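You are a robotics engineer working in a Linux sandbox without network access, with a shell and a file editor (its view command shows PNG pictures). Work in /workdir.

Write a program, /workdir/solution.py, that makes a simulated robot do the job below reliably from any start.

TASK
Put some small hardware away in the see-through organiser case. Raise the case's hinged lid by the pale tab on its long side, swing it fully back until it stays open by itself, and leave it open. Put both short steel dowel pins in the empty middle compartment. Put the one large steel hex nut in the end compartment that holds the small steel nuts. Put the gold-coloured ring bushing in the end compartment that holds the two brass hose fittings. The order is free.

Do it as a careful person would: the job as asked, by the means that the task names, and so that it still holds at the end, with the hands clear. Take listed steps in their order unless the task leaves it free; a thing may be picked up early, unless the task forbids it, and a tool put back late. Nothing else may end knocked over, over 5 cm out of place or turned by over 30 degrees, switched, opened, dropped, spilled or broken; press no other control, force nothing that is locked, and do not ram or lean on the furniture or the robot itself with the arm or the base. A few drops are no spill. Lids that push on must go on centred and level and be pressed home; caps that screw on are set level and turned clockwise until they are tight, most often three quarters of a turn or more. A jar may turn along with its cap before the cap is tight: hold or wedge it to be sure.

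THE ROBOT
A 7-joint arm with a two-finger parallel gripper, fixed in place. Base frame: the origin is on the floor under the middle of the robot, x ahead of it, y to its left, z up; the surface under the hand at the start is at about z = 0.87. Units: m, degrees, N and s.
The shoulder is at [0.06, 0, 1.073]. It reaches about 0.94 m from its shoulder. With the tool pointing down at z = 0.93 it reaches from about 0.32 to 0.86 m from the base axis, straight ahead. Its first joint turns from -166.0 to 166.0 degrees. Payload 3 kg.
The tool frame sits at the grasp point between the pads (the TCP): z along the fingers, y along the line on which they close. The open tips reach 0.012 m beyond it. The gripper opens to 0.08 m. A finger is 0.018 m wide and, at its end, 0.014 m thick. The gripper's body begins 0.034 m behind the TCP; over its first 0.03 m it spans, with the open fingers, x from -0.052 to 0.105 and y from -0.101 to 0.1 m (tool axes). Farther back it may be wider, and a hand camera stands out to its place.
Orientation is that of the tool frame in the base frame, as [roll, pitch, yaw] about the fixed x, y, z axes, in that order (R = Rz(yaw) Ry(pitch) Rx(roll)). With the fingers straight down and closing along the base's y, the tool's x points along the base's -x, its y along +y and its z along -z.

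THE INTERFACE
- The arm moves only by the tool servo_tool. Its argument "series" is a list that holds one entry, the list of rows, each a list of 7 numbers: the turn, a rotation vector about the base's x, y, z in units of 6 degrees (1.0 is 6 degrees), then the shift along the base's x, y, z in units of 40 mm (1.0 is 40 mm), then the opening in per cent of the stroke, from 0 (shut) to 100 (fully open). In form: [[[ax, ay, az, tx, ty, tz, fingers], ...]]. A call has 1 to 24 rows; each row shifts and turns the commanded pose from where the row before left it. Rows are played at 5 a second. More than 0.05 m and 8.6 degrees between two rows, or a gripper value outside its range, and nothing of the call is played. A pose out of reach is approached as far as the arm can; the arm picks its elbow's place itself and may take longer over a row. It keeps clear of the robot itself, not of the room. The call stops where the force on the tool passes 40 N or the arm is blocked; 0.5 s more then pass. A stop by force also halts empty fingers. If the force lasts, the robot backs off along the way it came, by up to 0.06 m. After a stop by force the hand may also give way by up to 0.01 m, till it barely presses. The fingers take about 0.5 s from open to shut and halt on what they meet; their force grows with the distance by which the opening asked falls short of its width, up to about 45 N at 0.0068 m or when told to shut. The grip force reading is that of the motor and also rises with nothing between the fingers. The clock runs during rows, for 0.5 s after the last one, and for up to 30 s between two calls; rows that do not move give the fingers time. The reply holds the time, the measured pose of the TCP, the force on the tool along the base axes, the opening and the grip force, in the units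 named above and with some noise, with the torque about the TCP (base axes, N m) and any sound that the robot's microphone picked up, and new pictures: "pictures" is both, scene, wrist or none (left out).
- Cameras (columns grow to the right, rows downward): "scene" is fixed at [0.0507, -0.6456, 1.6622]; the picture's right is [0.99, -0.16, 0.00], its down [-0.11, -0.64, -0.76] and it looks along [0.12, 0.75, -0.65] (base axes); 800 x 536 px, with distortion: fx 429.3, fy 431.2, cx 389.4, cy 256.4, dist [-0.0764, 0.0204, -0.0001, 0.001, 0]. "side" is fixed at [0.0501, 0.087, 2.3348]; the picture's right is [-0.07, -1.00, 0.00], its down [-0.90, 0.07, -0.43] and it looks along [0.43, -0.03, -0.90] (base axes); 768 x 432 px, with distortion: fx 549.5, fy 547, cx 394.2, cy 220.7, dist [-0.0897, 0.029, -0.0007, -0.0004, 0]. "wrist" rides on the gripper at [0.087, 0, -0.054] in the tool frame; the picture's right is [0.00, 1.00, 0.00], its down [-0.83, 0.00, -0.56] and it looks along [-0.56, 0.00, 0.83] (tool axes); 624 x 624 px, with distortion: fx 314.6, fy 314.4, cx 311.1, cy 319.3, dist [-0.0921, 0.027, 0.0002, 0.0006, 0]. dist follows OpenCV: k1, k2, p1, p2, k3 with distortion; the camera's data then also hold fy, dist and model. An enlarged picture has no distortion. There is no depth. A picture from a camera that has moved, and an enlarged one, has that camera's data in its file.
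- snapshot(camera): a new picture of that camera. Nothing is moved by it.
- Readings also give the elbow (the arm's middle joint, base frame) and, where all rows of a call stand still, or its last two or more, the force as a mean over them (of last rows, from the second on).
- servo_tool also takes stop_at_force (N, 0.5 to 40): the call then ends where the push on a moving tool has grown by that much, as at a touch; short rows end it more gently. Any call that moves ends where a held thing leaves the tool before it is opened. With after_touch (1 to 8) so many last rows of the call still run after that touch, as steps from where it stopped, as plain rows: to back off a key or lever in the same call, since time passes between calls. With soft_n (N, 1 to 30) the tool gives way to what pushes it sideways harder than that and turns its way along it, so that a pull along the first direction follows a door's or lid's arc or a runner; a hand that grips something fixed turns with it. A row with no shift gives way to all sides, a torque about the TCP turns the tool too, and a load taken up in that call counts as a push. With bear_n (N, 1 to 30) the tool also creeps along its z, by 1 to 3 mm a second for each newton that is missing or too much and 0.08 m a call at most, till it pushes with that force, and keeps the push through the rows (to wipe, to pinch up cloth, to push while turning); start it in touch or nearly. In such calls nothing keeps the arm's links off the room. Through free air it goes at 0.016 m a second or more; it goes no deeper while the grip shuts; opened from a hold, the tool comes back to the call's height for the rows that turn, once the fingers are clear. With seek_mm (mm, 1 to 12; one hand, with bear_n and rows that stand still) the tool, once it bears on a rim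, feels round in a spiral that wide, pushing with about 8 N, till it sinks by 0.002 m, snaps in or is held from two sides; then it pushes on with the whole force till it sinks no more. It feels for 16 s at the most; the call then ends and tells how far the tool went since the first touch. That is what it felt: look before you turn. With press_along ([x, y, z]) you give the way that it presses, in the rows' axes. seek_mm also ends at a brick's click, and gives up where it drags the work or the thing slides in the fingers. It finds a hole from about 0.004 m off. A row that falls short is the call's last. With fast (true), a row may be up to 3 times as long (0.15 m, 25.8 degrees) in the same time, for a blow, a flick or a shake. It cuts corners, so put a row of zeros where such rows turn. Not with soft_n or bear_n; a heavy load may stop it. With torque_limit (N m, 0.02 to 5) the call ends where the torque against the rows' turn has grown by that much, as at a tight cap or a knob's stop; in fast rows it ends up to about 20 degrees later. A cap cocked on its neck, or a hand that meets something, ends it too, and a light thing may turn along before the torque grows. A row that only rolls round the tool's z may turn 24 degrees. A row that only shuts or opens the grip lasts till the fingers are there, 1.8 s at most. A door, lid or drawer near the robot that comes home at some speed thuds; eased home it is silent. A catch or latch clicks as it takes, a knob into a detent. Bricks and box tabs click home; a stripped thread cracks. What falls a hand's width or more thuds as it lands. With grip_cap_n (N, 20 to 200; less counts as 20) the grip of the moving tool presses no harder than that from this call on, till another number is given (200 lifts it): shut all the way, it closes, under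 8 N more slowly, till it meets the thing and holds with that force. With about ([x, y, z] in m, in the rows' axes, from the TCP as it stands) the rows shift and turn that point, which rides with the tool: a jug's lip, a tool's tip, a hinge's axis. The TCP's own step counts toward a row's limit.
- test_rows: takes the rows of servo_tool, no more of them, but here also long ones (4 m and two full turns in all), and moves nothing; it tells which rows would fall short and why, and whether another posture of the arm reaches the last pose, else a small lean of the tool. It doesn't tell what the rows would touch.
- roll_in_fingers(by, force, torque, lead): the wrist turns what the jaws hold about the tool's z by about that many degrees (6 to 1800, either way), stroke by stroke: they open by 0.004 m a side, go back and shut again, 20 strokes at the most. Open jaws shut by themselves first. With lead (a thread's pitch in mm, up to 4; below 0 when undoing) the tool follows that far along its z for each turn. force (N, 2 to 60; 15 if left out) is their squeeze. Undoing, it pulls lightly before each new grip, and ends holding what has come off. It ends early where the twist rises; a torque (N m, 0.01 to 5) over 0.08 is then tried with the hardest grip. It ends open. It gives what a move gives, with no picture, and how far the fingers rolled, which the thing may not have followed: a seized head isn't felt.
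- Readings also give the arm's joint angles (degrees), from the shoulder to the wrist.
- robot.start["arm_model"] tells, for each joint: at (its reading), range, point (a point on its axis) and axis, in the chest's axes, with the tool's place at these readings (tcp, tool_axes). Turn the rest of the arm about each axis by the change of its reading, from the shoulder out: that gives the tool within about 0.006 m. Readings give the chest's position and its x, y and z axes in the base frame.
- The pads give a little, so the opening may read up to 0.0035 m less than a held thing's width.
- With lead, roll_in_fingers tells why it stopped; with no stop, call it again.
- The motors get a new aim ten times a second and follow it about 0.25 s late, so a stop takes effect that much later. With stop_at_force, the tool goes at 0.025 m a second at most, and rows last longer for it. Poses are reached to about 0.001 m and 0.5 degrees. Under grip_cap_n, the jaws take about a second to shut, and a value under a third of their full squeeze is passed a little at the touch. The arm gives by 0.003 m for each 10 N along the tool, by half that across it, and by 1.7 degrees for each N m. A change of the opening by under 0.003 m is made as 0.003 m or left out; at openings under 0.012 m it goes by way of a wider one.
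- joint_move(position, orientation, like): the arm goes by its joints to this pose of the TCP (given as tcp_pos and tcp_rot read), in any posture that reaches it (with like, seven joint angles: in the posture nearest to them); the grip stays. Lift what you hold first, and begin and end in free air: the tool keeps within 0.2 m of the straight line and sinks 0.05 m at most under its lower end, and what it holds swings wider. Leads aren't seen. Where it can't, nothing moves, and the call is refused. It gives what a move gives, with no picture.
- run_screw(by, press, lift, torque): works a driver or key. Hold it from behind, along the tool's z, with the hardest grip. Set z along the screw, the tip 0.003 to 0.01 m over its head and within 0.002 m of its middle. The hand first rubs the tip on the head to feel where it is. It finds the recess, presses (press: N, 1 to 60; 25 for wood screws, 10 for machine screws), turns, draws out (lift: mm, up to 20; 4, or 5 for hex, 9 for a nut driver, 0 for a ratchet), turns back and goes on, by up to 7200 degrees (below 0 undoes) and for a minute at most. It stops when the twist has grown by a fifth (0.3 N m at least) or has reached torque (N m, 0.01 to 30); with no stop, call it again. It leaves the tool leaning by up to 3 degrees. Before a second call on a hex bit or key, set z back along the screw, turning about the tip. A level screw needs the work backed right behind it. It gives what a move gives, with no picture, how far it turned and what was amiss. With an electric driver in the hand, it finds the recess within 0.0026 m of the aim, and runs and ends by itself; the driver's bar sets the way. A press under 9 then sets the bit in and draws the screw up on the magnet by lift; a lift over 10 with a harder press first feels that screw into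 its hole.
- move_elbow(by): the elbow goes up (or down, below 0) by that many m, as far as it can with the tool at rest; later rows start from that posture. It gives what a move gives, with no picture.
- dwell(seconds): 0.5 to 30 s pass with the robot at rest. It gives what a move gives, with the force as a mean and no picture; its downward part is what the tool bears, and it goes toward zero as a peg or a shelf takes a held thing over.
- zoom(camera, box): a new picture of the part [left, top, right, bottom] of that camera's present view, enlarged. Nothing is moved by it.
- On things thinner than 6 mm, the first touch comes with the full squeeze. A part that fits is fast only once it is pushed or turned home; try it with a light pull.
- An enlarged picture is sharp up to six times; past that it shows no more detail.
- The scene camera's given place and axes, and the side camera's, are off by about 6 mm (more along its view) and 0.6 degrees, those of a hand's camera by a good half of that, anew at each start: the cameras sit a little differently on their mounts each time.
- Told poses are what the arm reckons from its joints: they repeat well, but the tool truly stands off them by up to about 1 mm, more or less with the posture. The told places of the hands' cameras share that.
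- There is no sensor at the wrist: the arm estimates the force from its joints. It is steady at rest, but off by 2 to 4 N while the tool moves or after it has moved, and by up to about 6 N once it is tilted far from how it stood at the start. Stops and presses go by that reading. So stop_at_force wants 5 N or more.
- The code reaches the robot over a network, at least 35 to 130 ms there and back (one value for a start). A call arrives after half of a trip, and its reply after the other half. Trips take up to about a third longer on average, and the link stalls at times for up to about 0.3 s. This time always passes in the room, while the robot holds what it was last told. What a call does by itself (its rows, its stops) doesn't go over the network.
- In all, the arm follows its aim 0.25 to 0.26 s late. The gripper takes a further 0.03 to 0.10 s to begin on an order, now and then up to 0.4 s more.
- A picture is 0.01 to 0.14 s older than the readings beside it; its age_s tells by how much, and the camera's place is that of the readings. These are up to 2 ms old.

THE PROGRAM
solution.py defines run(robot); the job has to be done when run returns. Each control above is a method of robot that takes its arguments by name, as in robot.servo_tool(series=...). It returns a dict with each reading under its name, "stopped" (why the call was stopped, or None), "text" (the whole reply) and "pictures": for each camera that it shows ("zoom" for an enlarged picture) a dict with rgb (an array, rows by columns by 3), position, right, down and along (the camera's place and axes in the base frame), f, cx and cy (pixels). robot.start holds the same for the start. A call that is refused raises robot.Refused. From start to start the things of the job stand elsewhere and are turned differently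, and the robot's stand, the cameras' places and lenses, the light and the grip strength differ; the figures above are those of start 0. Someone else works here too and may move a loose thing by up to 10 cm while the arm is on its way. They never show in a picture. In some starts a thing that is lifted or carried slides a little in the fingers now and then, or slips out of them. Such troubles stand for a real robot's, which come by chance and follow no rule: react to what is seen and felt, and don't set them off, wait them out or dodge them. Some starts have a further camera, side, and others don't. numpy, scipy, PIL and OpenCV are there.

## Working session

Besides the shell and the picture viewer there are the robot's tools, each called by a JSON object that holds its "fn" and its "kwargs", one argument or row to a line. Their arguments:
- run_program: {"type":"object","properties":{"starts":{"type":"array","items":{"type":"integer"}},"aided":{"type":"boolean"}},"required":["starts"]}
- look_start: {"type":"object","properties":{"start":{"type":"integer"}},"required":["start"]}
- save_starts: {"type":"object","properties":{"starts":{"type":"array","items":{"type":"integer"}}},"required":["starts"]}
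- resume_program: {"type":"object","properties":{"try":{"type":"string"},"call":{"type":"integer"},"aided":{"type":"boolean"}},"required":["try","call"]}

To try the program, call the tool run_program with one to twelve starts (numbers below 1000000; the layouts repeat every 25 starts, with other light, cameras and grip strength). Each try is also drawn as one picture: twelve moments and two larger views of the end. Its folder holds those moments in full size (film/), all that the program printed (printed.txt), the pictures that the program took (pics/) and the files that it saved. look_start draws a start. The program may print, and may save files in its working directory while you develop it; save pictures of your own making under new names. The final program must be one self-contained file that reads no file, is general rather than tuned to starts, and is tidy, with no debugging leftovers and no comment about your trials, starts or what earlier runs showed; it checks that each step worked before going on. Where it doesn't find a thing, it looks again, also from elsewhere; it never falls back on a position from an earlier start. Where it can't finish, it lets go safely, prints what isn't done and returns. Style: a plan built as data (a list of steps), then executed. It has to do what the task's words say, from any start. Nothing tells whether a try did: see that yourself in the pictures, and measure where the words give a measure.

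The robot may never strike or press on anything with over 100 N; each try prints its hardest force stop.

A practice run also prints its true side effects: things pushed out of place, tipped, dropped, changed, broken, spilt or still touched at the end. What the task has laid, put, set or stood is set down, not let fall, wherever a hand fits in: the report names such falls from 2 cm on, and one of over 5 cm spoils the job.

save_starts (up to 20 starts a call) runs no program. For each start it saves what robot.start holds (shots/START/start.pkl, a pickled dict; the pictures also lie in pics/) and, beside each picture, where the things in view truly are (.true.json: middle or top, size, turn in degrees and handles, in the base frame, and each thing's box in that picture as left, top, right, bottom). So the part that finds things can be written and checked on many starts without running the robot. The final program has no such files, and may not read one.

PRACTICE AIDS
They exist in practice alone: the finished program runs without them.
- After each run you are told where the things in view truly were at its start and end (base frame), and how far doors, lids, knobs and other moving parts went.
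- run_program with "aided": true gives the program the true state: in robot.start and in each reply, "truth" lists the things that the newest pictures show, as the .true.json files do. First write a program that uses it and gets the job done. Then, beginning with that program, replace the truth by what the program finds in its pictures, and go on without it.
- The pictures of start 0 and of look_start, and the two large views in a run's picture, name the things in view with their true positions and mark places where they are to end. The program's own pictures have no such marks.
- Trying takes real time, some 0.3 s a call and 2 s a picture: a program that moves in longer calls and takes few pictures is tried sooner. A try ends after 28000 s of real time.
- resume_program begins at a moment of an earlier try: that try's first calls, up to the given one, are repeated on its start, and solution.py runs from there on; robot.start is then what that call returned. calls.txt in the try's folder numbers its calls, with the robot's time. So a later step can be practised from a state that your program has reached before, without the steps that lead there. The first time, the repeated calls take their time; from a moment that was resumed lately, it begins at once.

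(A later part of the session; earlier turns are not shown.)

```bash
cd /workdir; cat src/a_geometry.py src/b_case.py
```

```text
"""Open the organiser case by its tab and put two pins, a nut and a bushing into it.

Lengths are in metres and angles in degrees; places are in the robot's base frame.
"""
import re
from collections.abc import Callable
from contextlib import suppress
from dataclasses import dataclass, replace
from itertools import islice, product

import cv2
import numpy as np
from scipy.optimize import least_squares, minimize
from scipy.spatial.transform import Rotation

UP = np.array([0.0, 0.0, 1.0])
BENCH_Z = 0.87
SHOULDER = np.array([0.06, 0.0, 1.073])
CAMERA = np.array([0.087, 0.0, -0.054])    # in the tool frame
STROKE = 0.08
SPIN_RANGE = (-128.0, 218.0)
STRETCH_RANGE = (0.215, 0.712)


class Trouble(Exception):
    """A step did not work out."""


class FellShort(Trouble):
    """The arm did not reach a pose, though nothing was in its way."""


class Lost(Trouble):
    """A thing is not to be found, so trying the step again is of no use."""


# ---------------------------------------------------------------- geometry

def level(angle):
    """The horizontal unit vector at this angle from the base's x."""
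    return np.array([np.cos(np.radians(angle)), np.sin(np.radians(angle)), 0.0])


def turn(axis, angle):
    return Rotation.from_rotvec(np.asarray(axis, float) * angle, degrees=True).as_matrix()


def unit(vectors):
    return vectors / np.linalg.norm(vectors, axis=-1, keepdims=True)


def wrap(angle, middle=0.0):
    return (angle - middle + 180.0) % 360.0 - 180.0 + middle


def bearing(point):
    """The direction of a point as seen from the arm's first axis."""
    return np.degrees(np.arctan2(point[1] - SHOULDER[1], point[0] - SHOULDER[0]))


def radius(point):
    return np.hypot(*(point - SHOULDER)[:2])


def at_height(point, z):
    return np.array([point[0], point[1], z])


def around(angle, distance, z):
    return at_height(SHOULDER + distance * level(angle), z)


@dataclass(frozen=True, eq=False)
class Pose:
    """The hand at `place`, fingers down, with the camera looking along `heading`.

    `lean` turns the hand about its closing line, camera up; `roll` turns it about its x.
    """
    place: np.ndarray
    heading: float
    lean: float = 0.0
    roll: float = 0.0

    @staticmethod
    def measured(reading):
        axes = Rotation.from_euler("xyz", reading["tcp_rot"], degrees=True).as_matrix()
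        heading, roll, lean = Rotation.from_matrix(axes * [-1, 1, -1]).as_euler("ZXY", degrees=True)
        return Pose(np.array(reading["tcp_pos"], float), heading, lean, -roll)

    @property
    def axes(self):
        angles = [self.heading, -self.roll, self.lean]
        return Rotation.from_euler("ZXY", angles, degrees=True).as_matrix() * [-1, 1, -1]

    @property
    def spin(self):
        """How far the wrist is turned against the arm, counted within its range."""
        return wrap(self.heading - bearing(self.place), np.mean(SPIN_RANGE))

    @property
    def stretch(self):
        """The distance that the upper arm and the forearm have to span."""
        way = self.axes[:, 2]
        span = self.place - 0.21 * way - SHOULDER
        return np.linalg.norm(span - 0.088 * unit(span - way * (span @ way)))

    @property
    def is_workable(self):
        return SPIN_RANGE[0] < self.spin < SPIN_RANGE[1] and STRETCH_RANGE[0] < self.stretch < STRETCH_RANGE[1]

    def points(self, in_tool_frame):
        return self.place + in_tool_frame @ self.axes.T

    def angle_to(self, other):
        return np.degrees(Rotation.from_matrix(other.axes @ self.axes.T).magnitude())

    def moved(self, shift):
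        return replace(self, place=self.place + shift)

    def backed(self, distance):
        return self.moved(-distance * self.axes[:, 2])

    def backed_to(self, z):
        return self.backed((self.place[2] - z) / self.axes[2, 2])


def swing(start, goal):
    """Poses that lead round the robot from start to goal without overwinding the wrist."""
    first, last = (np.array([bearing(p.place), p.spin, p.lean, p.roll, radius(p.place), p.place[2]])
                   for p in (start, goal))
    count = int(np.abs(last - first)[:4].max() / 14) + 1
    return [Pose(around(angle, distance, z), angle + spin, lean, roll)
            for angle, spin, lean, roll, distance, z in np.linspace(first, last, count + 1)[1:]]


def box_points(*spans, step=0.009):
    """Points on the faces of a box, given by its spans in x, y and z."""
    ticks = [np.linspace(low, high, int(np.ceil((high - low) / step)) + 1) for low, high in spans]
    points = np.stack(np.meshgrid(*ticks), axis=-1).reshape(-1, 3)
    return points[(points[..., None] == np.array(spans)).any(axis=(1, 2))]


def box_distance(points, *spans):
    low, high = np.array(spans).T
    return np.linalg.norm(np.maximum(np.maximum(low - points, points - high), 0), axis=-1)


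# The hand without its fingers, in the tool frame: body, connector, camera, its bracket, wrist.
HAND_BODY = np.vstack([
    box_points((-0.025, 0.025), (-0.101, 0.101), (-0.05, -0.034)),
    box_points((-0.031, 0.031), (-0.101, 0.101), (-0.1, -0.05)),
    box_points((-0.052, -0.031), (-0.035, 0.035), (-0.1, -0.05)),
    box_points((0.073, 0.108), (-0.03, 0.03), (-0.09, -0.053)),
    box_points((0.031, 0.073), (-0.01, 0.01), (-0.1, -0.086)),
    box_points((-0.045, 0.045), (-0.045, 0.045), (-0.29, -0.1), step=0.025)])


def finger_points(gap):
    """Points on both fingers in the tool frame; the fingers thicken toward their roots."""
    points = box_points((-0.009, 0.009), (0.0, 0.014), (-0.034, 0.012), step=0.005)
    points[:, 1] = gap / 2 + points[:, 1] * np.interp(points[:, 2], [-0.034, 0.0], [1.9, 1.0])
    return np.vstack([points, points * [1, -1, 1]])


# ---------------------------------------------------------------- pictures

class View:
    """One picture of the wrist camera, with the means to measure in it.

    `mount` is a shared array: the camera's true offset from its told place (three shifts and
    a rotation vector, in its own axes). It is filled in when the camera is calibrated.
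    """

    def __init__(self, picture, mount, gap):
        self.rgb = picture["rgb"].astype(np.float32)
        self.shade = np.log(self.rgb.mean(axis=2) + 8)
        self.told_place = np.array(picture["position"], float)
        self.told_axes = np.column_stack([picture[k] for k in ("right", "down", "along")])
        self.focal = np.array([picture["f"], picture.get("fy", picture["f"])])
        self.middle = np.array([picture["cx"], picture["cy"]])
        self.dist = picture.get("dist", np.zeros(5))
        self.mount, self.gap = mount, gap

    @property
    def place(self):
        return self.told_place + self.told_axes @ self.mount[:3]

    def project(self, points):
        """Pixels of points, and whether each is in the picture and not behind the hand."""
        axes = self.told_axes @ Rotation.from_rotvec(self.mount[3:]).as_matrix()
        local = (points - self.place) @ axes
        depth = np.maximum(local[..., 2], 1e-6)
        x, y = np.clip(local[..., 0] / depth, -2, 2), np.clip(local[..., 1] / depth, -2, 2)
        k1, k2, p1, p2, k3 = self.dist
        r2 = x * x + y * y
        gain = 1 + r2 * (k1 + r2 * (k2 + r2 * k3))
        pixels = np.stack([x * gain + 2 * p1 * x * y + p2 * (r2 + 2 * x * x),
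                           y * gain + 2 * p2 * x * y + p1 * (r2 + 2 * y * y)], axis=-1)
        pixels = pixels * self.focal + self.middle
        inside = np.all((pixels > 2) & (pixels < np.array(self.shade.shape[::-1]) - 3), axis=-1)
        clear = (y < 0.23) | ((y < 0.72) & (np.abs(x) < (self.gap / 2 - 0.005) / 0.105))
        return pixels, inside & clear & (local[..., 2] > 0.01)

    def sample(self, image, points):
        """Values of an image of this view at a 2-D array of points, and which are seen."""
        pixels, seen = self.project(points)
        values = cv2.remap(image, pixels.astype(np.float32), None, cv2.INTER_LINEAR,
                           borderMode=cv2.BORDER_REPLICATE)
        return values, seen


def grid(centre, half, step, yaw=0.0):
    """A level square of points: rows run along `yaw`, columns to the left of it."""
    ticks = np.arange(-round(half / step), round(half / step) + 1) * step
    return centre + ticks[:, None, None] * level(yaw) + ticks[None, :, None] * level(yaw + 90)


def shifted(image, rows, columns):
    return np.roll(image, (-rows, -columns), axis=(0, 1))


def yellowness(log_colour):
    return (log_colour[..., 0] + log_colour[..., 1]) / 2 - log_colour[..., 2]


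# ---------------------------------------------------------------- the case

CASE_HALF = np.array([0.115, 0.175])     # half its depth and half its length
CASE_HEIGHT = 0.094
FLOOR_HEIGHT = 0.003
WALL = 0.003
HINGE_HEIGHT = 0.097
COMPARTMENT_PITCH = 0.1165
RIM_HALF = np.array([0.1135, 0.1735])    # middle line of the lid's pale rim
RIM_WIDTH = 0.004
RIM_FACE = 0.0035                        # its faces lie this far off the lid's middle plane
TAB_REACH = 0.247                        # from the hinge to the tab's edge
TAB_HALF = 0.05


@dataclass(frozen=True)
class Case:
    """The case: the middle of its foot, the direction from tab to hinge, the lid's angle."""
    foot: np.ndarray
    yaw: float
    lid: float = 0.0

    @property
    def axes(self):
        """Rows: backward (toward the hinge), to the left, up."""
        return np.array([level(self.yaw), level(self.yaw + 90), UP])

    def point(self, back, left, up):
        return self.foot + np.stack(np.broadcast_arrays(back, left, up), axis=-1) @ self.axes

    def local(self, points):
        return (points - self.foot) @ self.axes.T

    def on_lid(self, out, left, off):
        """A point `out` from the hinge and `off` the lid's middle plane, toward its top."""
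        cos, sin = np.cos(np.radians(self.lid)), np.sin(np.radians(self.lid))
        return self.point(CASE_HALF[0] - out * cos + off * sin, left,
                          HINGE_HEIGHT + out * sin + off * cos)

    def covers(self, point, margin=0.0):
        return bool(np.all(np.abs(self.local(point)[:2]) < CASE_HALF + margin))

    def clearance(self, points):
        """The least distance from these points to the walls, the dividers and the lid."""
        depth, length = CASE_HALF
        local, high = self.local(points), (0.0, CASE_HEIGHT)
        folded = np.abs(local) * [1, 1, 0] + local * UP
        lid_axes = np.array([self.on_lid(*way) - self.on_lid(0, 0, 0) for way in np.eye(3)])
        on_lid = (points - self.on_lid(0, 0, 0)) @ lid_axes.T
        return min(each.min() for each in (
            box_distance(folded, (depth - WALL, depth), (0, length), high),
            box_distance(folded, (0, depth), (length - WALL, length), high),
            box_distance(folded, (0, depth), COMPARTMENT_PITCH / 2 + np.array([-WALL, WALL]) / 2, high),
            box_distance(on_lid, (0, TAB_REACH), (-length, length), (-0.004, 0.004))))

    def hides(self, eye, spot):
        """Whether the line of sight to a spot passes through a wall or the lid."""
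        return self.clearance(np.linspace(spot + 0.008 * UP, eye, 200)) < 0.002

    def rim(self):
        """Points along the upper face of the lid's rim, side by side, and its way at each."""
        depth, length = RIM_HALF
        run = np.linspace(-0.94, 0.94, 30)
        beside_tab = np.sign(run) * np.interp(np.abs(run), [0, 1], [TAB_HALF + 0.005, length])
        sides = [(-depth, run * length), (depth, beside_tab), (run * depth, length), (run * depth, -length)]
        face = RIM_FACE if self.lid < 90 else -RIM_FACE
        lines = [self.on_lid(CASE_HALF[0] + out, left, face) for out, left in sides]
        ways = [np.broadcast_to(unit(line[-1] - line[0]), line.shape) for line in lines]
        return np.vstack(lines), np.vstack(ways)


def search_case(view):
    """The best match for the shut lid's rim and tab in a picture: (share of rim seen, case)."""
    step = 0.002
    centre = at_height(around(bearing(view.place), 0.55, 0), BENCH_Z + HINGE_HEIGHT + RIM_FACE)
    shade, seen = view.sample(cv2.GaussianBlur(view.shade, (0, 0), 0.7), grid(centre, 0.56, step))
    size = len(shade)
    depth, length = np.round(RIM_HALF / step).astype(int)
    best = (-1.0, None, None)
    for yaw in np.arange(0, 180, 2.0):
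        spin = cv2.getRotationMatrix2D((size // 2, size // 2), -yaw, 1)
        image = cv2.warpAffine(shade, spin, (size, size), borderMode=cv2.BORDER_REPLICATE)
        valid = cv2.warpAffine(seen.astype(np.uint8), spin, (size, size))
        score = 0
        for (rows, columns), extent, apart in (((1, 0), length, depth), ((0, 1), depth, length)):
            smooth = cv2.blur(image, (1 + 4 * rows, 1 + 4 * columns))
            ridge = smooth - np.maximum(shifted(smooth, 3 * rows, 3 * columns),
                                        shifted(smooth, -3 * rows, -3 * columns))
            ridge = cv2.dilate(np.clip(ridge / 0.06 - 0.4, 0, 1) * valid,
                               np.ones((1 + 4 * rows, 1 + 4 * columns)))
            line = cv2.blur(ridge, (1 + 2 * extent * rows, 1 + 2 * extent * columns),
                            borderType=cv2.BORDER_CONSTANT)
            score += sum(shifted(line, k * rows, k * columns) for k in (apart, -apart)) / 4
        _, top, _, (column, row) = cv2.minMaxLoc(score)
        if top > best[0]:
            offset = (row - size // 2) * level(yaw) + (column - size // 2) * level(yaw + 90)
            best = (top, at_height(centre + offset * step, BENCH_Z), yaw)
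    share, foot, yaw = best
    case = fit_case([view], Case(foot, yaw), [0.02, 0.02, 0, 3, 0, 0, 0])
    return share, max((case, replace(case, yaw=case.yaw - 180)), key=lambda c: tab_contrast(view, c))


def tab_contrast(view, case):
    """How much paler the place of the tab is than what lies just beyond it and beside it."""
    left = np.linspace(-0.8, 0.8, 12)[None, :] * TAB_HALF
    on, beyond, right_of, left_of = (
        np.median(view.sample(view.shade, case.on_lid(TAB_REACH + out, left + aside, RIM_FACE))[0])
        for out, aside in ((-0.007, 0), (0.012, 0), (-0.007, -0.11), (-0.007, 0.11)))
    return on - np.median([beyond, right_of, left_of])


def rim_profiles(view, case, offsets):
    """How much the picture looks like the rim at these offsets across it, point by point.

    Returns the strengths, the places that they belong to, and which rim points are in view.
    """
    points, ways = case.rim()
    across = unit(np.cross(ways, points - view.place))
    places = points[:, None] + offsets[None, :, None] * across[:, None]
    smooth = cv2.GaussianBlur(view.shade, (0, 0), 0.6)

    def strip(aside):
        return np.mean([view.sample(smooth, places + (aside * across + k * ways)[:, None])[0]
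                        for k in (-0.003, -0.001, 0.001, 0.003)], axis=0)

    rise = strip(-0.25 * RIM_WIDTH) - strip(-RIM_WIDTH)
    fall = strip(0.25 * RIM_WIDTH) - strip(RIM_WIDTH)
    strength = np.sqrt(np.maximum(rise, 0) * np.maximum(fall, 0))
    return strength, places, view.project(places)[1].all(axis=1)


def by_sides(shown, seen):
    """The mean of `shown` over the rim points in view, with each side counting alike."""
    shown, seen = (each.reshape(*each.shape[:-1], 4, -1).sum(axis=-1) for each in (shown * seen, seen))
    counted = seen >= 6
    return np.sum(counted * shown / np.maximum(seen, 1), axis=-1) / np.maximum(counted.sum(axis=-1), 3)


def rim_share(view, case):
    """The share of the rim that the picture shows where the model has it."""
    strength, _, seen = rim_profiles(view, case, np.linspace(-0.002, 0.002, 5))
    return by_sides(strength.max(axis=1) > 0.04, seen)


def fit_case(views, case, freedom, reaches=(0.012, 0.005, 0.003)):
    """Move the case's model, and the camera's mount, until the rim lies on the pictures.

    `freedom` tells how far each unknown may plausibly be off: x, y, z, yaw, the lid's angle,
    then the mount's shift and its turn. Zero holds an unknown fast.
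    """
    scale = np.repeat(freedom, [1, 1, 1, 1, 1, 3, 3]) * np.r_[np.ones(8), np.radians([1, 1, 1])]
    mount = views[0].mount
    first_mount = mount.copy()

    def adopt(unknowns):
        change = unknowns * scale
        mount[:] = first_mount + change[5:]
        return Case(case.foot + change[:3], case.yaw + change[3], case.lid + change[4])

    def misses(unknowns, marks):
        points, ways = adopt(unknowns).rim()
        errors = []
        for view, found, pixels in marks:
            here = view.project(points[found])[0]
            way = unit(view.project(points[found] + 0.002 * ways[found])[0] - here)
            errors.append((pixels - here)[:, 0] * way[:, 1] - (pixels - here)[:, 1] * way[:, 0])
        errors = np.concatenate(errors) / 0.7
        return np.r_[np.sign(errors) * np.sqrt(np.log1p(errors ** 2)), unknowns]

    unknowns = np.zeros(len(scale))
    for reach in reaches:
        marks = []
        for view in views:
            offsets = np.arange(-reach, reach + 1e-6, 0.00025)
            strength, places, seen = rim_profiles(view, adopt(unknowns), offsets)
            found = np.flatnonzero(seen & (strength.max(axis=1) > 0.04))
            peaks = places[found, strength[found].argmax(axis=1)]
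            marks.append((view, found, view.project(peaks)[0]))
        unknowns = least_squares(misses, unknowns, args=(marks,), max_nfev=25).x
    return adopt(unknowns)


def follow_case(view, case):
    """The case as this picture shows it now, with its lid's angle; None if it is not made out."""
    pale = cv2.morphologyEx(cv2.GaussianBlur(view.shade, (0, 0), 0.7), cv2.MORPH_TOPHAT, np.ones((9, 9)))
    pale = cv2.GaussianBlur(cv2.dilate(np.clip(pale / 0.15 - 0.3, 0, 1), np.ones((3, 3))), (0, 0), 1.5)

    def best_shift(guess, shifts):
        scores = by_sides(*view.sample(pale, guess.rim()[0] + shifts[:, None]))
        return scores.max(), replace(guess, foot=guess.foot + shifts[scores.argmax()])

    in_place = ((replace(case, lid=lid), np.zeros((1, 3))) for lid in np.arange(0, 151, 1.5))
    far_and_wide = grid(np.zeros(3), 0.11, 0.005).reshape(-1, 3)
    displaced = ((replace(case, yaw=case.yaw + yaw), far_and_wide) for yaw in np.arange(-30, 31, 2))
    for search in (in_place, displaced):
        ranked = sorted((best_shift(*each) for each in search), key=lambda pair: -pair[0])
        fits = [fit_case([view], guess, [0.01, 0.01, 0, 2, 3, 0, 0]) for _, guess in ranked[:3]]
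        found = max(fits, key=lambda fit: rim_share(view, fit))
        if rim_share(view, found) > 0.7:
            return found
    return None


def brass_seen(view, case, left):
    """How much of an end compartment's floor is covered by something yellow."""
    back, aside = np.mgrid[-0.11:0.11:0.002, -0.052:0.052:0.002]
    yellow, seen = view.sample(yellowness(np.log(view.rgb + 8)), case.point(back, left + aside, 0.012))
    return np.mean((yellow - np.median(yellow) > 0.3) & seen)
```

```bash
cd /workdir; cat src/c_parts.py src/d_arm.py
```

```text
# ---------------------------------------------------------------- the loose parts

@dataclass(frozen=True)
class Kind:
    """A prism with a bore; the radii go to its corners."""
    name: str
    sides: int
    radius: float
    bore: float
    length: float
    golden: bool = False

    @property
    def width(self):
        return 2 * self.radius * np.cos(np.pi / self.sides)


PIN = Kind("dowel pin", 24, 0.006, 0.0, 0.045)
NUT = Kind("hex nut", 6, 0.011, 0.0055, 0.010)
BUSHING = Kind("ring bushing", 24, 0.014, 0.0095, 0.025, golden=True)

# How each may rest: its kind, whether its axis lies level, the yaws to try, and a handicap
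# for the shapes that other things are easily taken for.
POSTURES = [(PIN, True, range(0, 180, 5), 0.0),
            (NUT, False, range(0, 60, 10), 0.03), (NUT, True, range(0, 180, 10), 0.18),
            (BUSHING, False, [0], 0.12), (BUSHING, True, range(0, 180, 10), 0.12)]
FAIR_MATCH, GOOD_MATCH = 0.22, 0.28


@dataclass(frozen=True, eq=False)
class Part:
    """A part at rest. `yaw` is the way of its axis if it lies, else that of a corner."""
    kind: Kind
    foot: np.ndarray
    yaw: float
    lying: bool
    match: float = 0.0

    @property
    def height(self):
        return self.kind.width if self.lying else self.kind.length

    @property
    def centre(self):
        return self.foot + UP * self.height / 2

    @property
    def axis(self):
        return level(self.yaw) if self.lying else UP

    def lies_like(self, other):
        """Whether a grasp chosen for the other would do for this one, with a small shift."""
        folds = 2 if self.lying else self.kind.sides
        return (self.lying == other.lying and np.linalg.norm(self.foot - other.foot) < 0.008
                and abs(wrap((self.yaw - other.yaw) * folds)) < 12 * folds)

    def ring(self, size, end):
        """The corners of a polygon of this radius on one end (+1 or -1) of the part."""
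        first = level(self.yaw + 90 * self.lying)
        angles = np.linspace(0, 2 * np.pi, self.kind.sides, endpoint=False)[:, None]
        spokes = np.cos(angles) * first + np.sin(angles) * np.cross(self.axis, first)
        return self.centre + end * self.axis * self.kind.length / 2 + size * spokes

    def corners(self):
        return np.vstack([self.ring(self.kind.radius, end) for end in (1, -1)])


def along_outline(polygon, count):
    """Evenly spread points on a closed 2-D polygon, and the outline's normal at each."""
    sides = np.roll(polygon, -1, axis=0) - polygon
    ends = np.cumsum(np.linalg.norm(sides, axis=1))
    run = (np.arange(count) + 0.5) / count * ends[-1]
    index = np.searchsorted(ends, run)
    ways = unit(sides[index])
    points = polygon[index] + sides[index] - ways * (ends[index] - run)[:, None]
    normals = ways[:, ::-1] * [1, -1]
    return points, normals * np.sign(np.sum(normals * (points - points.mean(axis=0))))


class Patch:
    """A close view of one spot, redrawn on a level plane, in which parts are matched by edges."""
    STEP, HALF = 0.00025, 0.06

    def __init__(self, view, spot):
        self.eye, self.spot = view.place, spot
        self.middle = spot + 0.008 * UP
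        points = grid(self.middle, self.HALF, self.STEP)
        self.colour = view.sample(np.log(view.rgb + 8), points)[0]
        shade, seen = view.sample(view.shade, points)
        detail = cv2.GaussianBlur(shade, (0, 0), 1.3) - cv2.GaussianBlur(shade, (0, 0), 3.0)
        rows, columns = np.gradient(detail)
        power = rows ** 2 + columns ** 2
        floor = max(3 * np.median(power), 0.003 ** 2)
        ways = np.dstack([rows ** 2 - columns ** 2, 2 * rows * columns]) * (seen / (power + floor))[..., None]
        ways = cv2.GaussianBlur(ways, (0, 0), 1.5)
        self.edges = np.dstack([ways, np.linalg.norm(ways, axis=2)]).astype(np.float32)

    def pixels(self, points):
        rays = points - self.eye
        flat = self.eye + rays * ((self.middle - self.eye)[2] / rays[:, 2:])
        return (flat - self.middle)[:, :2] / self.STEP + len(self.edges) // 2

    def outline(self, part):
        return cv2.convexHull(self.pixels(part.corners()).astype(np.float32))[:, 0].astype(float)

    def template(self, part):
        """Pixels, and weights on the edge channels: edges on the part, calm around it."""
        facing = unit(self.eye - part.centre) @ part.axis
        lines = [along_outline(self.outline(part), 60)]
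        if part.kind is PIN or abs(facing) > 0.3:
            lines += [along_outline(self.pixels(part.ring(size, np.sign(facing))), 40)
                      for size in (part.kind.radius, part.kind.bore) if size]
        if part.kind is PIN:
            run, aside = np.linspace(-0.021, 0.021, 12)[:, None], level(part.yaw + 90)
            up = unit(np.cross(part.axis, np.cross(self.eye - part.centre, part.axis)))
            for angle in (-40, -13, 13, 40):
                stripe = part.centre + PIN.radius * turn(part.axis, angle) @ up + run * part.axis
                lines.append((self.pixels(stripe), np.tile(aside[:2], (len(run), 1))))
        points, normals = (np.vstack(each) for each in zip(*lines))
        across, along = normals.T
        weights = np.column_stack([across ** 2 - along ** 2, 2 * across * along, 0 * along])
        around_it = np.vstack([lines[0][0] + lines[0][1] * aside / self.STEP
                               for aside in (0.002, 0.004)])
        calm = np.tile([0, 0, -0.7 / len(around_it)], (len(around_it), 1))
        return np.vstack([points, around_it]), np.vstack([weights / len(weights), calm])

    def edges_at(self, pixels):
        return cv2.remap(self.edges, pixels[..., ::-1].astype(np.float32), None, cv2.INTER_LINEAR)

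    def match(self, part):
        points, weights = self.template(part)
        return float(np.sum(self.edges_at(points[None]) * weights))

    def slide(self, part, reach):
        """The part, moved by up to `reach` to where it matches best."""
        points, weights = self.template(part)
        span = round(reach / self.STEP)
        windows = np.lib.stride_tricks.sliding_window_view(self.edges, (2 * span + 1,) * 2, (0, 1))
        rows, columns = np.clip(np.round(points).astype(int) - span, 0, len(windows) - 1).T
        scores = np.tensordot(weights, windows[..., ::2, ::2][rows, columns], 2)
        shift = (2 * np.array(np.unravel_index(scores.argmax(), scores.shape)) - span) * self.STEP
        return replace(part, foot=part.foot + np.r_[shift, 0], match=float(scores.max()))

    def polish(self, part):
        def moved(change):
            return replace(part, foot=part.foot + np.r_[change[:2], 0] * 0.001, yaw=part.yaw + 3 * change[2])

        best = minimize(lambda change: -self.match(moved(change)), np.zeros(3), method="Nelder-Mead",
                        options=dict(initial_simplex=0.6 * np.eye(4, 3), xatol=0.05, fatol=0.002))
        return replace(moved(best.x), match=-best.fun)

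    def goldness(self, part):
        """How much yellower the part's place is than the patch as a whole."""
        yellow = yellowness(self.colour)
        inside = np.zeros(yellow.shape, np.uint8)
        cv2.fillConvexPoly(inside, np.round(self.outline(part)[:, ::-1]).astype(np.int32), 1)
        return np.percentile(yellow[inside > 0], 60) - np.median(yellow) if inside.any() else 0.0

    def overrun(self, part):
        """A penalty for lines that go on past a lying part's ends, as those of a rod or a rim do."""
        way = part.axis[:2]
        outline = self.outline(part)
        middle = outline.mean(axis=0)
        across = np.ptp(outline @ (way[::-1] * [1, -1]))
        lengthwise = np.array([way[1] ** 2 - way[0] ** 2, -2 * way[0] * way[1], 0])
        ends = []
        for out in (way, -way):
            ahead = np.max((outline - middle) @ out) + np.array([0.003, 0.0045, 0.006]) / self.STEP
            aside = np.linspace(-0.5, 0.5, 15) * across
            points = middle + ahead[:, None, None] * out + aside[:, None] * (way[::-1] * [1, -1])
            ends.append(np.sort(np.mean(self.edges_at(points) @ lengthwise, axis=0))[-6:].mean())
        return np.maximum(np.sort(ends) - 0.3, 0) @ [0.5, 0.25]

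    def guesses(self, reach=0.018):
        """The best fit of each posture that has the right colour, best first."""
        fits = []
        for kind, lying, yaws, handicap in POSTURES:
            tries = [self.slide(Part(kind, self.spot, yaw, lying), reach) for yaw in yaws]
            part = max((self.polish(each) for each in sorted(tries, key=lambda p: -p.match)[:2]),
                       key=lambda p: p.match)
            if (self.goldness(part) > 0.35) == kind.golden:
                fits.append(replace(part, match=part.match - handicap - lying * self.overrun(part)))
        return sorted(fits, key=lambda p: -p.match)


def bare_ground(view):
    """A mask of the picture's wide, plain, grey areas: there nothing stands in the line of sight."""
    smooth = cv2.GaussianBlur(np.log(view.rgb + 8), (0, 0), 1.2)
    steep = np.hypot(*np.gradient(smooth.mean(axis=2)))
    tint = cv2.GaussianBlur(smooth - smooth.mean(axis=2, keepdims=True), (0, 0), 1.0)
    usual = np.median(tint[:len(tint) * 6 // 10], axis=(0, 1))
    plain = (steep < 0.022) & (np.linalg.norm(tint - usual, axis=2) < 0.1)
    plain = cv2.morphologyEx(plain.astype(np.uint8), cv2.MORPH_OPEN, np.ones((3, 3)))
    _, labels, stats, _ = cv2.connectedComponentsWithStats(plain, connectivity=4)
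    wide = (plain > 0) & (stats[labels, cv2.CC_STAT_AREA] > 6000)
    return cv2.morphologyEx(wide.astype(np.float32), cv2.MORPH_CLOSE, np.ones((7, 7)))


def disc(size):
    return cv2.getStructuringElement(cv2.MORPH_ELLIPSE, (size, size))


def specks(view, centre, half):
    """Spots on the level of `centre` where something small lies on plain ground: (weight, spot)."""
    step = 0.001
    points = grid(centre + 0.008 * UP, half, step)
    colour, seen = view.sample(cv2.GaussianBlur(np.log(view.rgb + 8), (0, 0), 0.7), points)
    bare = view.sample(bare_ground(view), points)[0] * seen
    shade = colour.mean(axis=2)
    yellow = yellowness(colour)
    small = sum(cv2.morphologyEx(image, how, disc(size)) for image, how, size in (
        (shade, cv2.MORPH_TOPHAT, 15), (shade, cv2.MORPH_BLACKHAT, 19), (yellow, cv2.MORPH_TOPHAT, 35)))
    collar = disc(77).astype(np.float32) - np.pad(disc(65), 6)
    alone = cv2.filter2D(bare, -1, collar) / np.maximum(cv2.filter2D(seen.astype(np.float32), -1, collar), 600)
    stands_out = cv2.GaussianBlur(np.clip(small - np.median(small[seen]), 0, 0.6) * (1 - bare) * seen, (0, 0), 6)
    weight = stands_out * alone ** 2
    peaks = (weight == cv2.dilate(weight, disc(41))) & (weight > 0.01) & seen
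    return sorted(zip(weight[peaks], points[peaks] - 0.008 * UP), key=lambda pair: -pair[0])


# ---------------------------------------------------------------- the arm

class Arm:
    """Moves the hand through poses and takes its pictures."""

    def __init__(self, robot):
        self.robot, self.reading = robot, robot.start
        self.opening = STROKE
        self.mount = np.zeros(6)

    @property
    def pose(self):
        return Pose.measured(self.reading)

    @property
    def gap(self):
        return self.reading["finger_gap"]

    def rows(self, path, step, twist_step, openings=None):
        rows, last = [], self.pose
        for pose, opening in zip(path, openings or [self.opening] * len(path)):
            shift = pose.place - last.place
            twist = Rotation.from_matrix(pose.axes @ last.axes.T).as_rotvec(degrees=True)
            count = int(max(np.linalg.norm(shift) / step, np.linalg.norm(twist) / twist_step)) + 1
            rows += [np.r_[twist / count / 6, shift / count / 0.04, opening / STROKE * 100].tolist()] * count
            last = pose
        return rows

    def play(self, rows, **options):
        """Play rows; returns why they were stopped, or None."""
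        for first in range(0, len(rows), 24):
            self.reading = self.robot.servo_tool(series=[rows[first:first + 24]], **options)
            if self.reading["stopped"]:
                return self.reading["stopped"]
        return None

    def follow(self, path, step=0.04, twist_step=7.0, openings=None, **options):
        """Go through these poses; it is Trouble not to arrive at the last."""
        stopped = self.play(self.rows(path, step, twist_step, openings), **options)
        if openings:
            self.opening = openings[-1]
        if stopped:
            raise Trouble(stopped)
        if np.linalg.norm(path[-1].place - self.pose.place) > 0.006 or self.pose.angle_to(path[-1]) > 4:
            raise FellShort("the arm fell short of a pose")

    def ease_down(self, pose):
        """Go gently to a pose, the last of the way slowly; tells whether the hand met something."""
        return any(self.play(self.rows([stop], step, 3.0), stop_at_force=7)
                   for stop, step in ((pose.moved(0.012 * UP), 0.005), (pose, 0.0015)))

    def travel(self, goal):
        """Go to a pose above the bench; for a wide swing the hand is drawn in and up first."""
        stops = [self.pose, goal]
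        if abs(goal.spin - self.pose.spin) > 25 or abs(bearing(goal.place) - bearing(self.pose.place)) > 10:
            stops[1:1] = [replace(stop, place=around(bearing(stop.place), np.clip(radius(stop.place), 0.36, 0.55),
                                                     max(stop.place[2], BENCH_Z + 0.21))) for stop in stops]
        self.follow([pose for start, end in zip(stops, stops[1:]) for pose in swing(start, end)])

    def untwist(self):
        """Bring the elbow back over the line to the hand if it has wandered off to one side."""
        angle = bearing(self.pose.place)
        if abs(self.reading["joint angles"][0] - angle) < 50:
            return
        rest = Pose(around(angle, 0.42, BENCH_Z + 0.42), angle)
        with suppress(FellShort):
            self.travel(rest)
        if np.linalg.norm(self.pose.place - rest.place) < 0.1:
            orientation = Rotation.from_matrix(rest.axes).as_euler("xyz", degrees=True)
            self.reading = self.robot.joint_move(position=rest.place.tolist(), orientation=orientation.tolist(),
                                                 like=[float(angle), -20, 0, 105, 0, 95, 0])

    def reaches(self, path):
        """Whether the arm can pass through these poses once it has swung to the first."""
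        lead = swing(self.pose, path[0])
        lead = lead[:-1][::len(lead) // 8 + 1]
        reply = self.robot.test_rows(series=[self.rows(lead + path, np.inf, np.inf)])
        short = re.findall(r"\d+", reply.get("would fall short", "").split("(")[0])
        return all(int(row) <= len(lead) for row in short)

    def grip(self, opening):
        self.opening = float(np.clip(opening, 0, STROKE))
        self.play([[0.0] * 6 + [self.opening / STROKE * 100]])

    def look(self, pose=None):
        """A picture from as near this pose as the arm gets, or from where the hand is."""
        if pose:
            with suppress(FellShort):
                self.travel(pose)
        self.play([[0.0] * 6 + [self.opening / STROKE * 100]], pictures="wrist")
        return View(self.reading["pictures"]["wrist"], self.mount, self.gap)

    def enlarge(self, view, spot):
        """A close view of a spot in the view that the hand has now."""
        pixels = view.project(grid(spot + 0.008 * UP, 0.045, 0.045).reshape(-1, 3))[0]
        low, high = pixels.min(axis=0), pixels.max(axis=0)
        size = int(np.clip((high - low).max(), 80, min(view.shade.shape)))
        left, top = np.clip((low + high - size) / 2, 0, np.array(view.shade.shape[::-1]) - size).astype(int)
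        reply = self.robot.zoom(camera="wrist", box=[int(left), int(top), int(left + size), int(top + size)])
        return Patch(View(reply["pictures"]["zoom"], self.mount, self.gap), spot)


# ---------------------------------------------------------------- choosing a grasp

CARRY_Z = BENCH_Z + 0.13      # the fingertips clear the case's walls
TIP_ROOM = 0.0027             # between the fingertips and the ground when they close
BACK_ROOM = 0.26              # behind the case's middle; beyond it are shelves and bags


@dataclass(frozen=True, eq=False)
class Grasp:
    pose: Pose
    opening: float
    width: float              # of the part, once it is held


def closing_lines(part):
    """The ways to close on a part: (direction, how awkward it is, the part's width when held)."""
    kind = part.kind
    if part.lying:
        across = [(part.yaw + 90 + askew, (askew / 25) ** 2, kind.width) for askew in range(-50, 51, 10)]
        endwise = [(part.yaw + askew, 0.8 + (askew / 10) ** 2, kind.length) for askew in range(-15, 16, 5)]
        return across + endwise
    if kind is NUT:
        return [(part.yaw + flat + askew, (askew / 20) ** 2, kind.width)
                for flat in (30, 90, 150) for askew in range(-20, 21, 10)]
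    return [(direction, 0.0, kind.width) for direction in range(0, 180, 10)]


def grasp_pose(part, heading, lean, ahead):
    """The pose with the pads `ahead` of the part's middle and their lowest corner just off the ground.

    A pin is taken a little off its middle, so that two of them find room end to end.
    """
    axes = Pose(part.foot, heading, lean).axes
    lowest = np.min(finger_points(0) @ axes[2])
    aim = part.foot + ahead * level(heading)
    if part.kind is PIN:
        aim += 0.004 * (part.axis @ level(heading)) * part.axis
    return Pose(at_height(aim - 0.004 * axes[:, 2], part.foot[2] + TIP_ROOM - lowest), heading, lean)


def rank_grasps(part, view, case):
    """The grasps of a part that clear the case, those with most room and least strain first."""
    free = bare_ground(view)
    own = cv2.convexHull(np.round(view.project(part.corners())[0]).astype(np.int32))
    cv2.polylines(cv2.fillConvexPoly(free, own, 1.0), [own], True, 1.0, 13)

    def doubt(points):
        """How much of what is low among these points is not seen to be in free air."""
        shown, seen = view.sample(free, points[None])
        low = np.interp(points[:, 2] - part.foot[2], [0.025, 0.05, 0.2], [1.0, 0.03, 0.0])
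        return np.sum((1 - shown[0] * seen[0]) * low)

    ranked = []
    for (direction, awkward, width), flip, lean, ahead in product(
            closing_lines(part), (90, -90), (0, 5, 10, 20, 30, 40, -10, -20), (0, 0.005, -0.005)):
        pose = grasp_pose(part, direction + flip, lean, ahead)
        entry = pose.backed_to(CARRY_Z)
        if not (pose.is_workable and entry.is_workable):
            continue
        opening = min(np.ptp(part.corners() @ level(direction)) + 0.018, STROKE)
        fingers, body = pose.points(finger_points(opening)), pose.points(HAND_BODY)
        swept = np.vstack([np.vstack([fingers, body]) + share * (entry.place - pose.place)
                           for share in (0, 0.3, 0.6, 1)])
        room = case.clearance(swept)
        if room < 0.004:
            continue
        winding = abs(pose.spin - np.mean(SPIN_RANGE))
        strain = max(0, (max(pose.stretch, entry.stretch) - 0.67) / 0.035, (0.26 - pose.stretch) / 0.04,
                     (winding - 145) / 8)
        cost = (awkward + (lean / (30 if lean > 0 else 15)) ** 2 + (ahead / 0.004) ** 2
                + 0.5 * (winding / 150) ** 4 + strain ** 2
                + 3 * max(0, 1 - room / 0.02) ** 2 + 40 * max(0, case.local(swept)[:, 0].max() - BACK_ROOM)
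                + 0.1 * doubt(fingers) + 0.05 * doubt(body)
                + 0.5 * case.hides(pose.backed(0.05).points(CAMERA), part.foot))
        ranked.append((cost, Grasp(pose, opening, width)))
    return [grasp for _, grasp in sorted(ranked, key=lambda pair: pair[0])]
```

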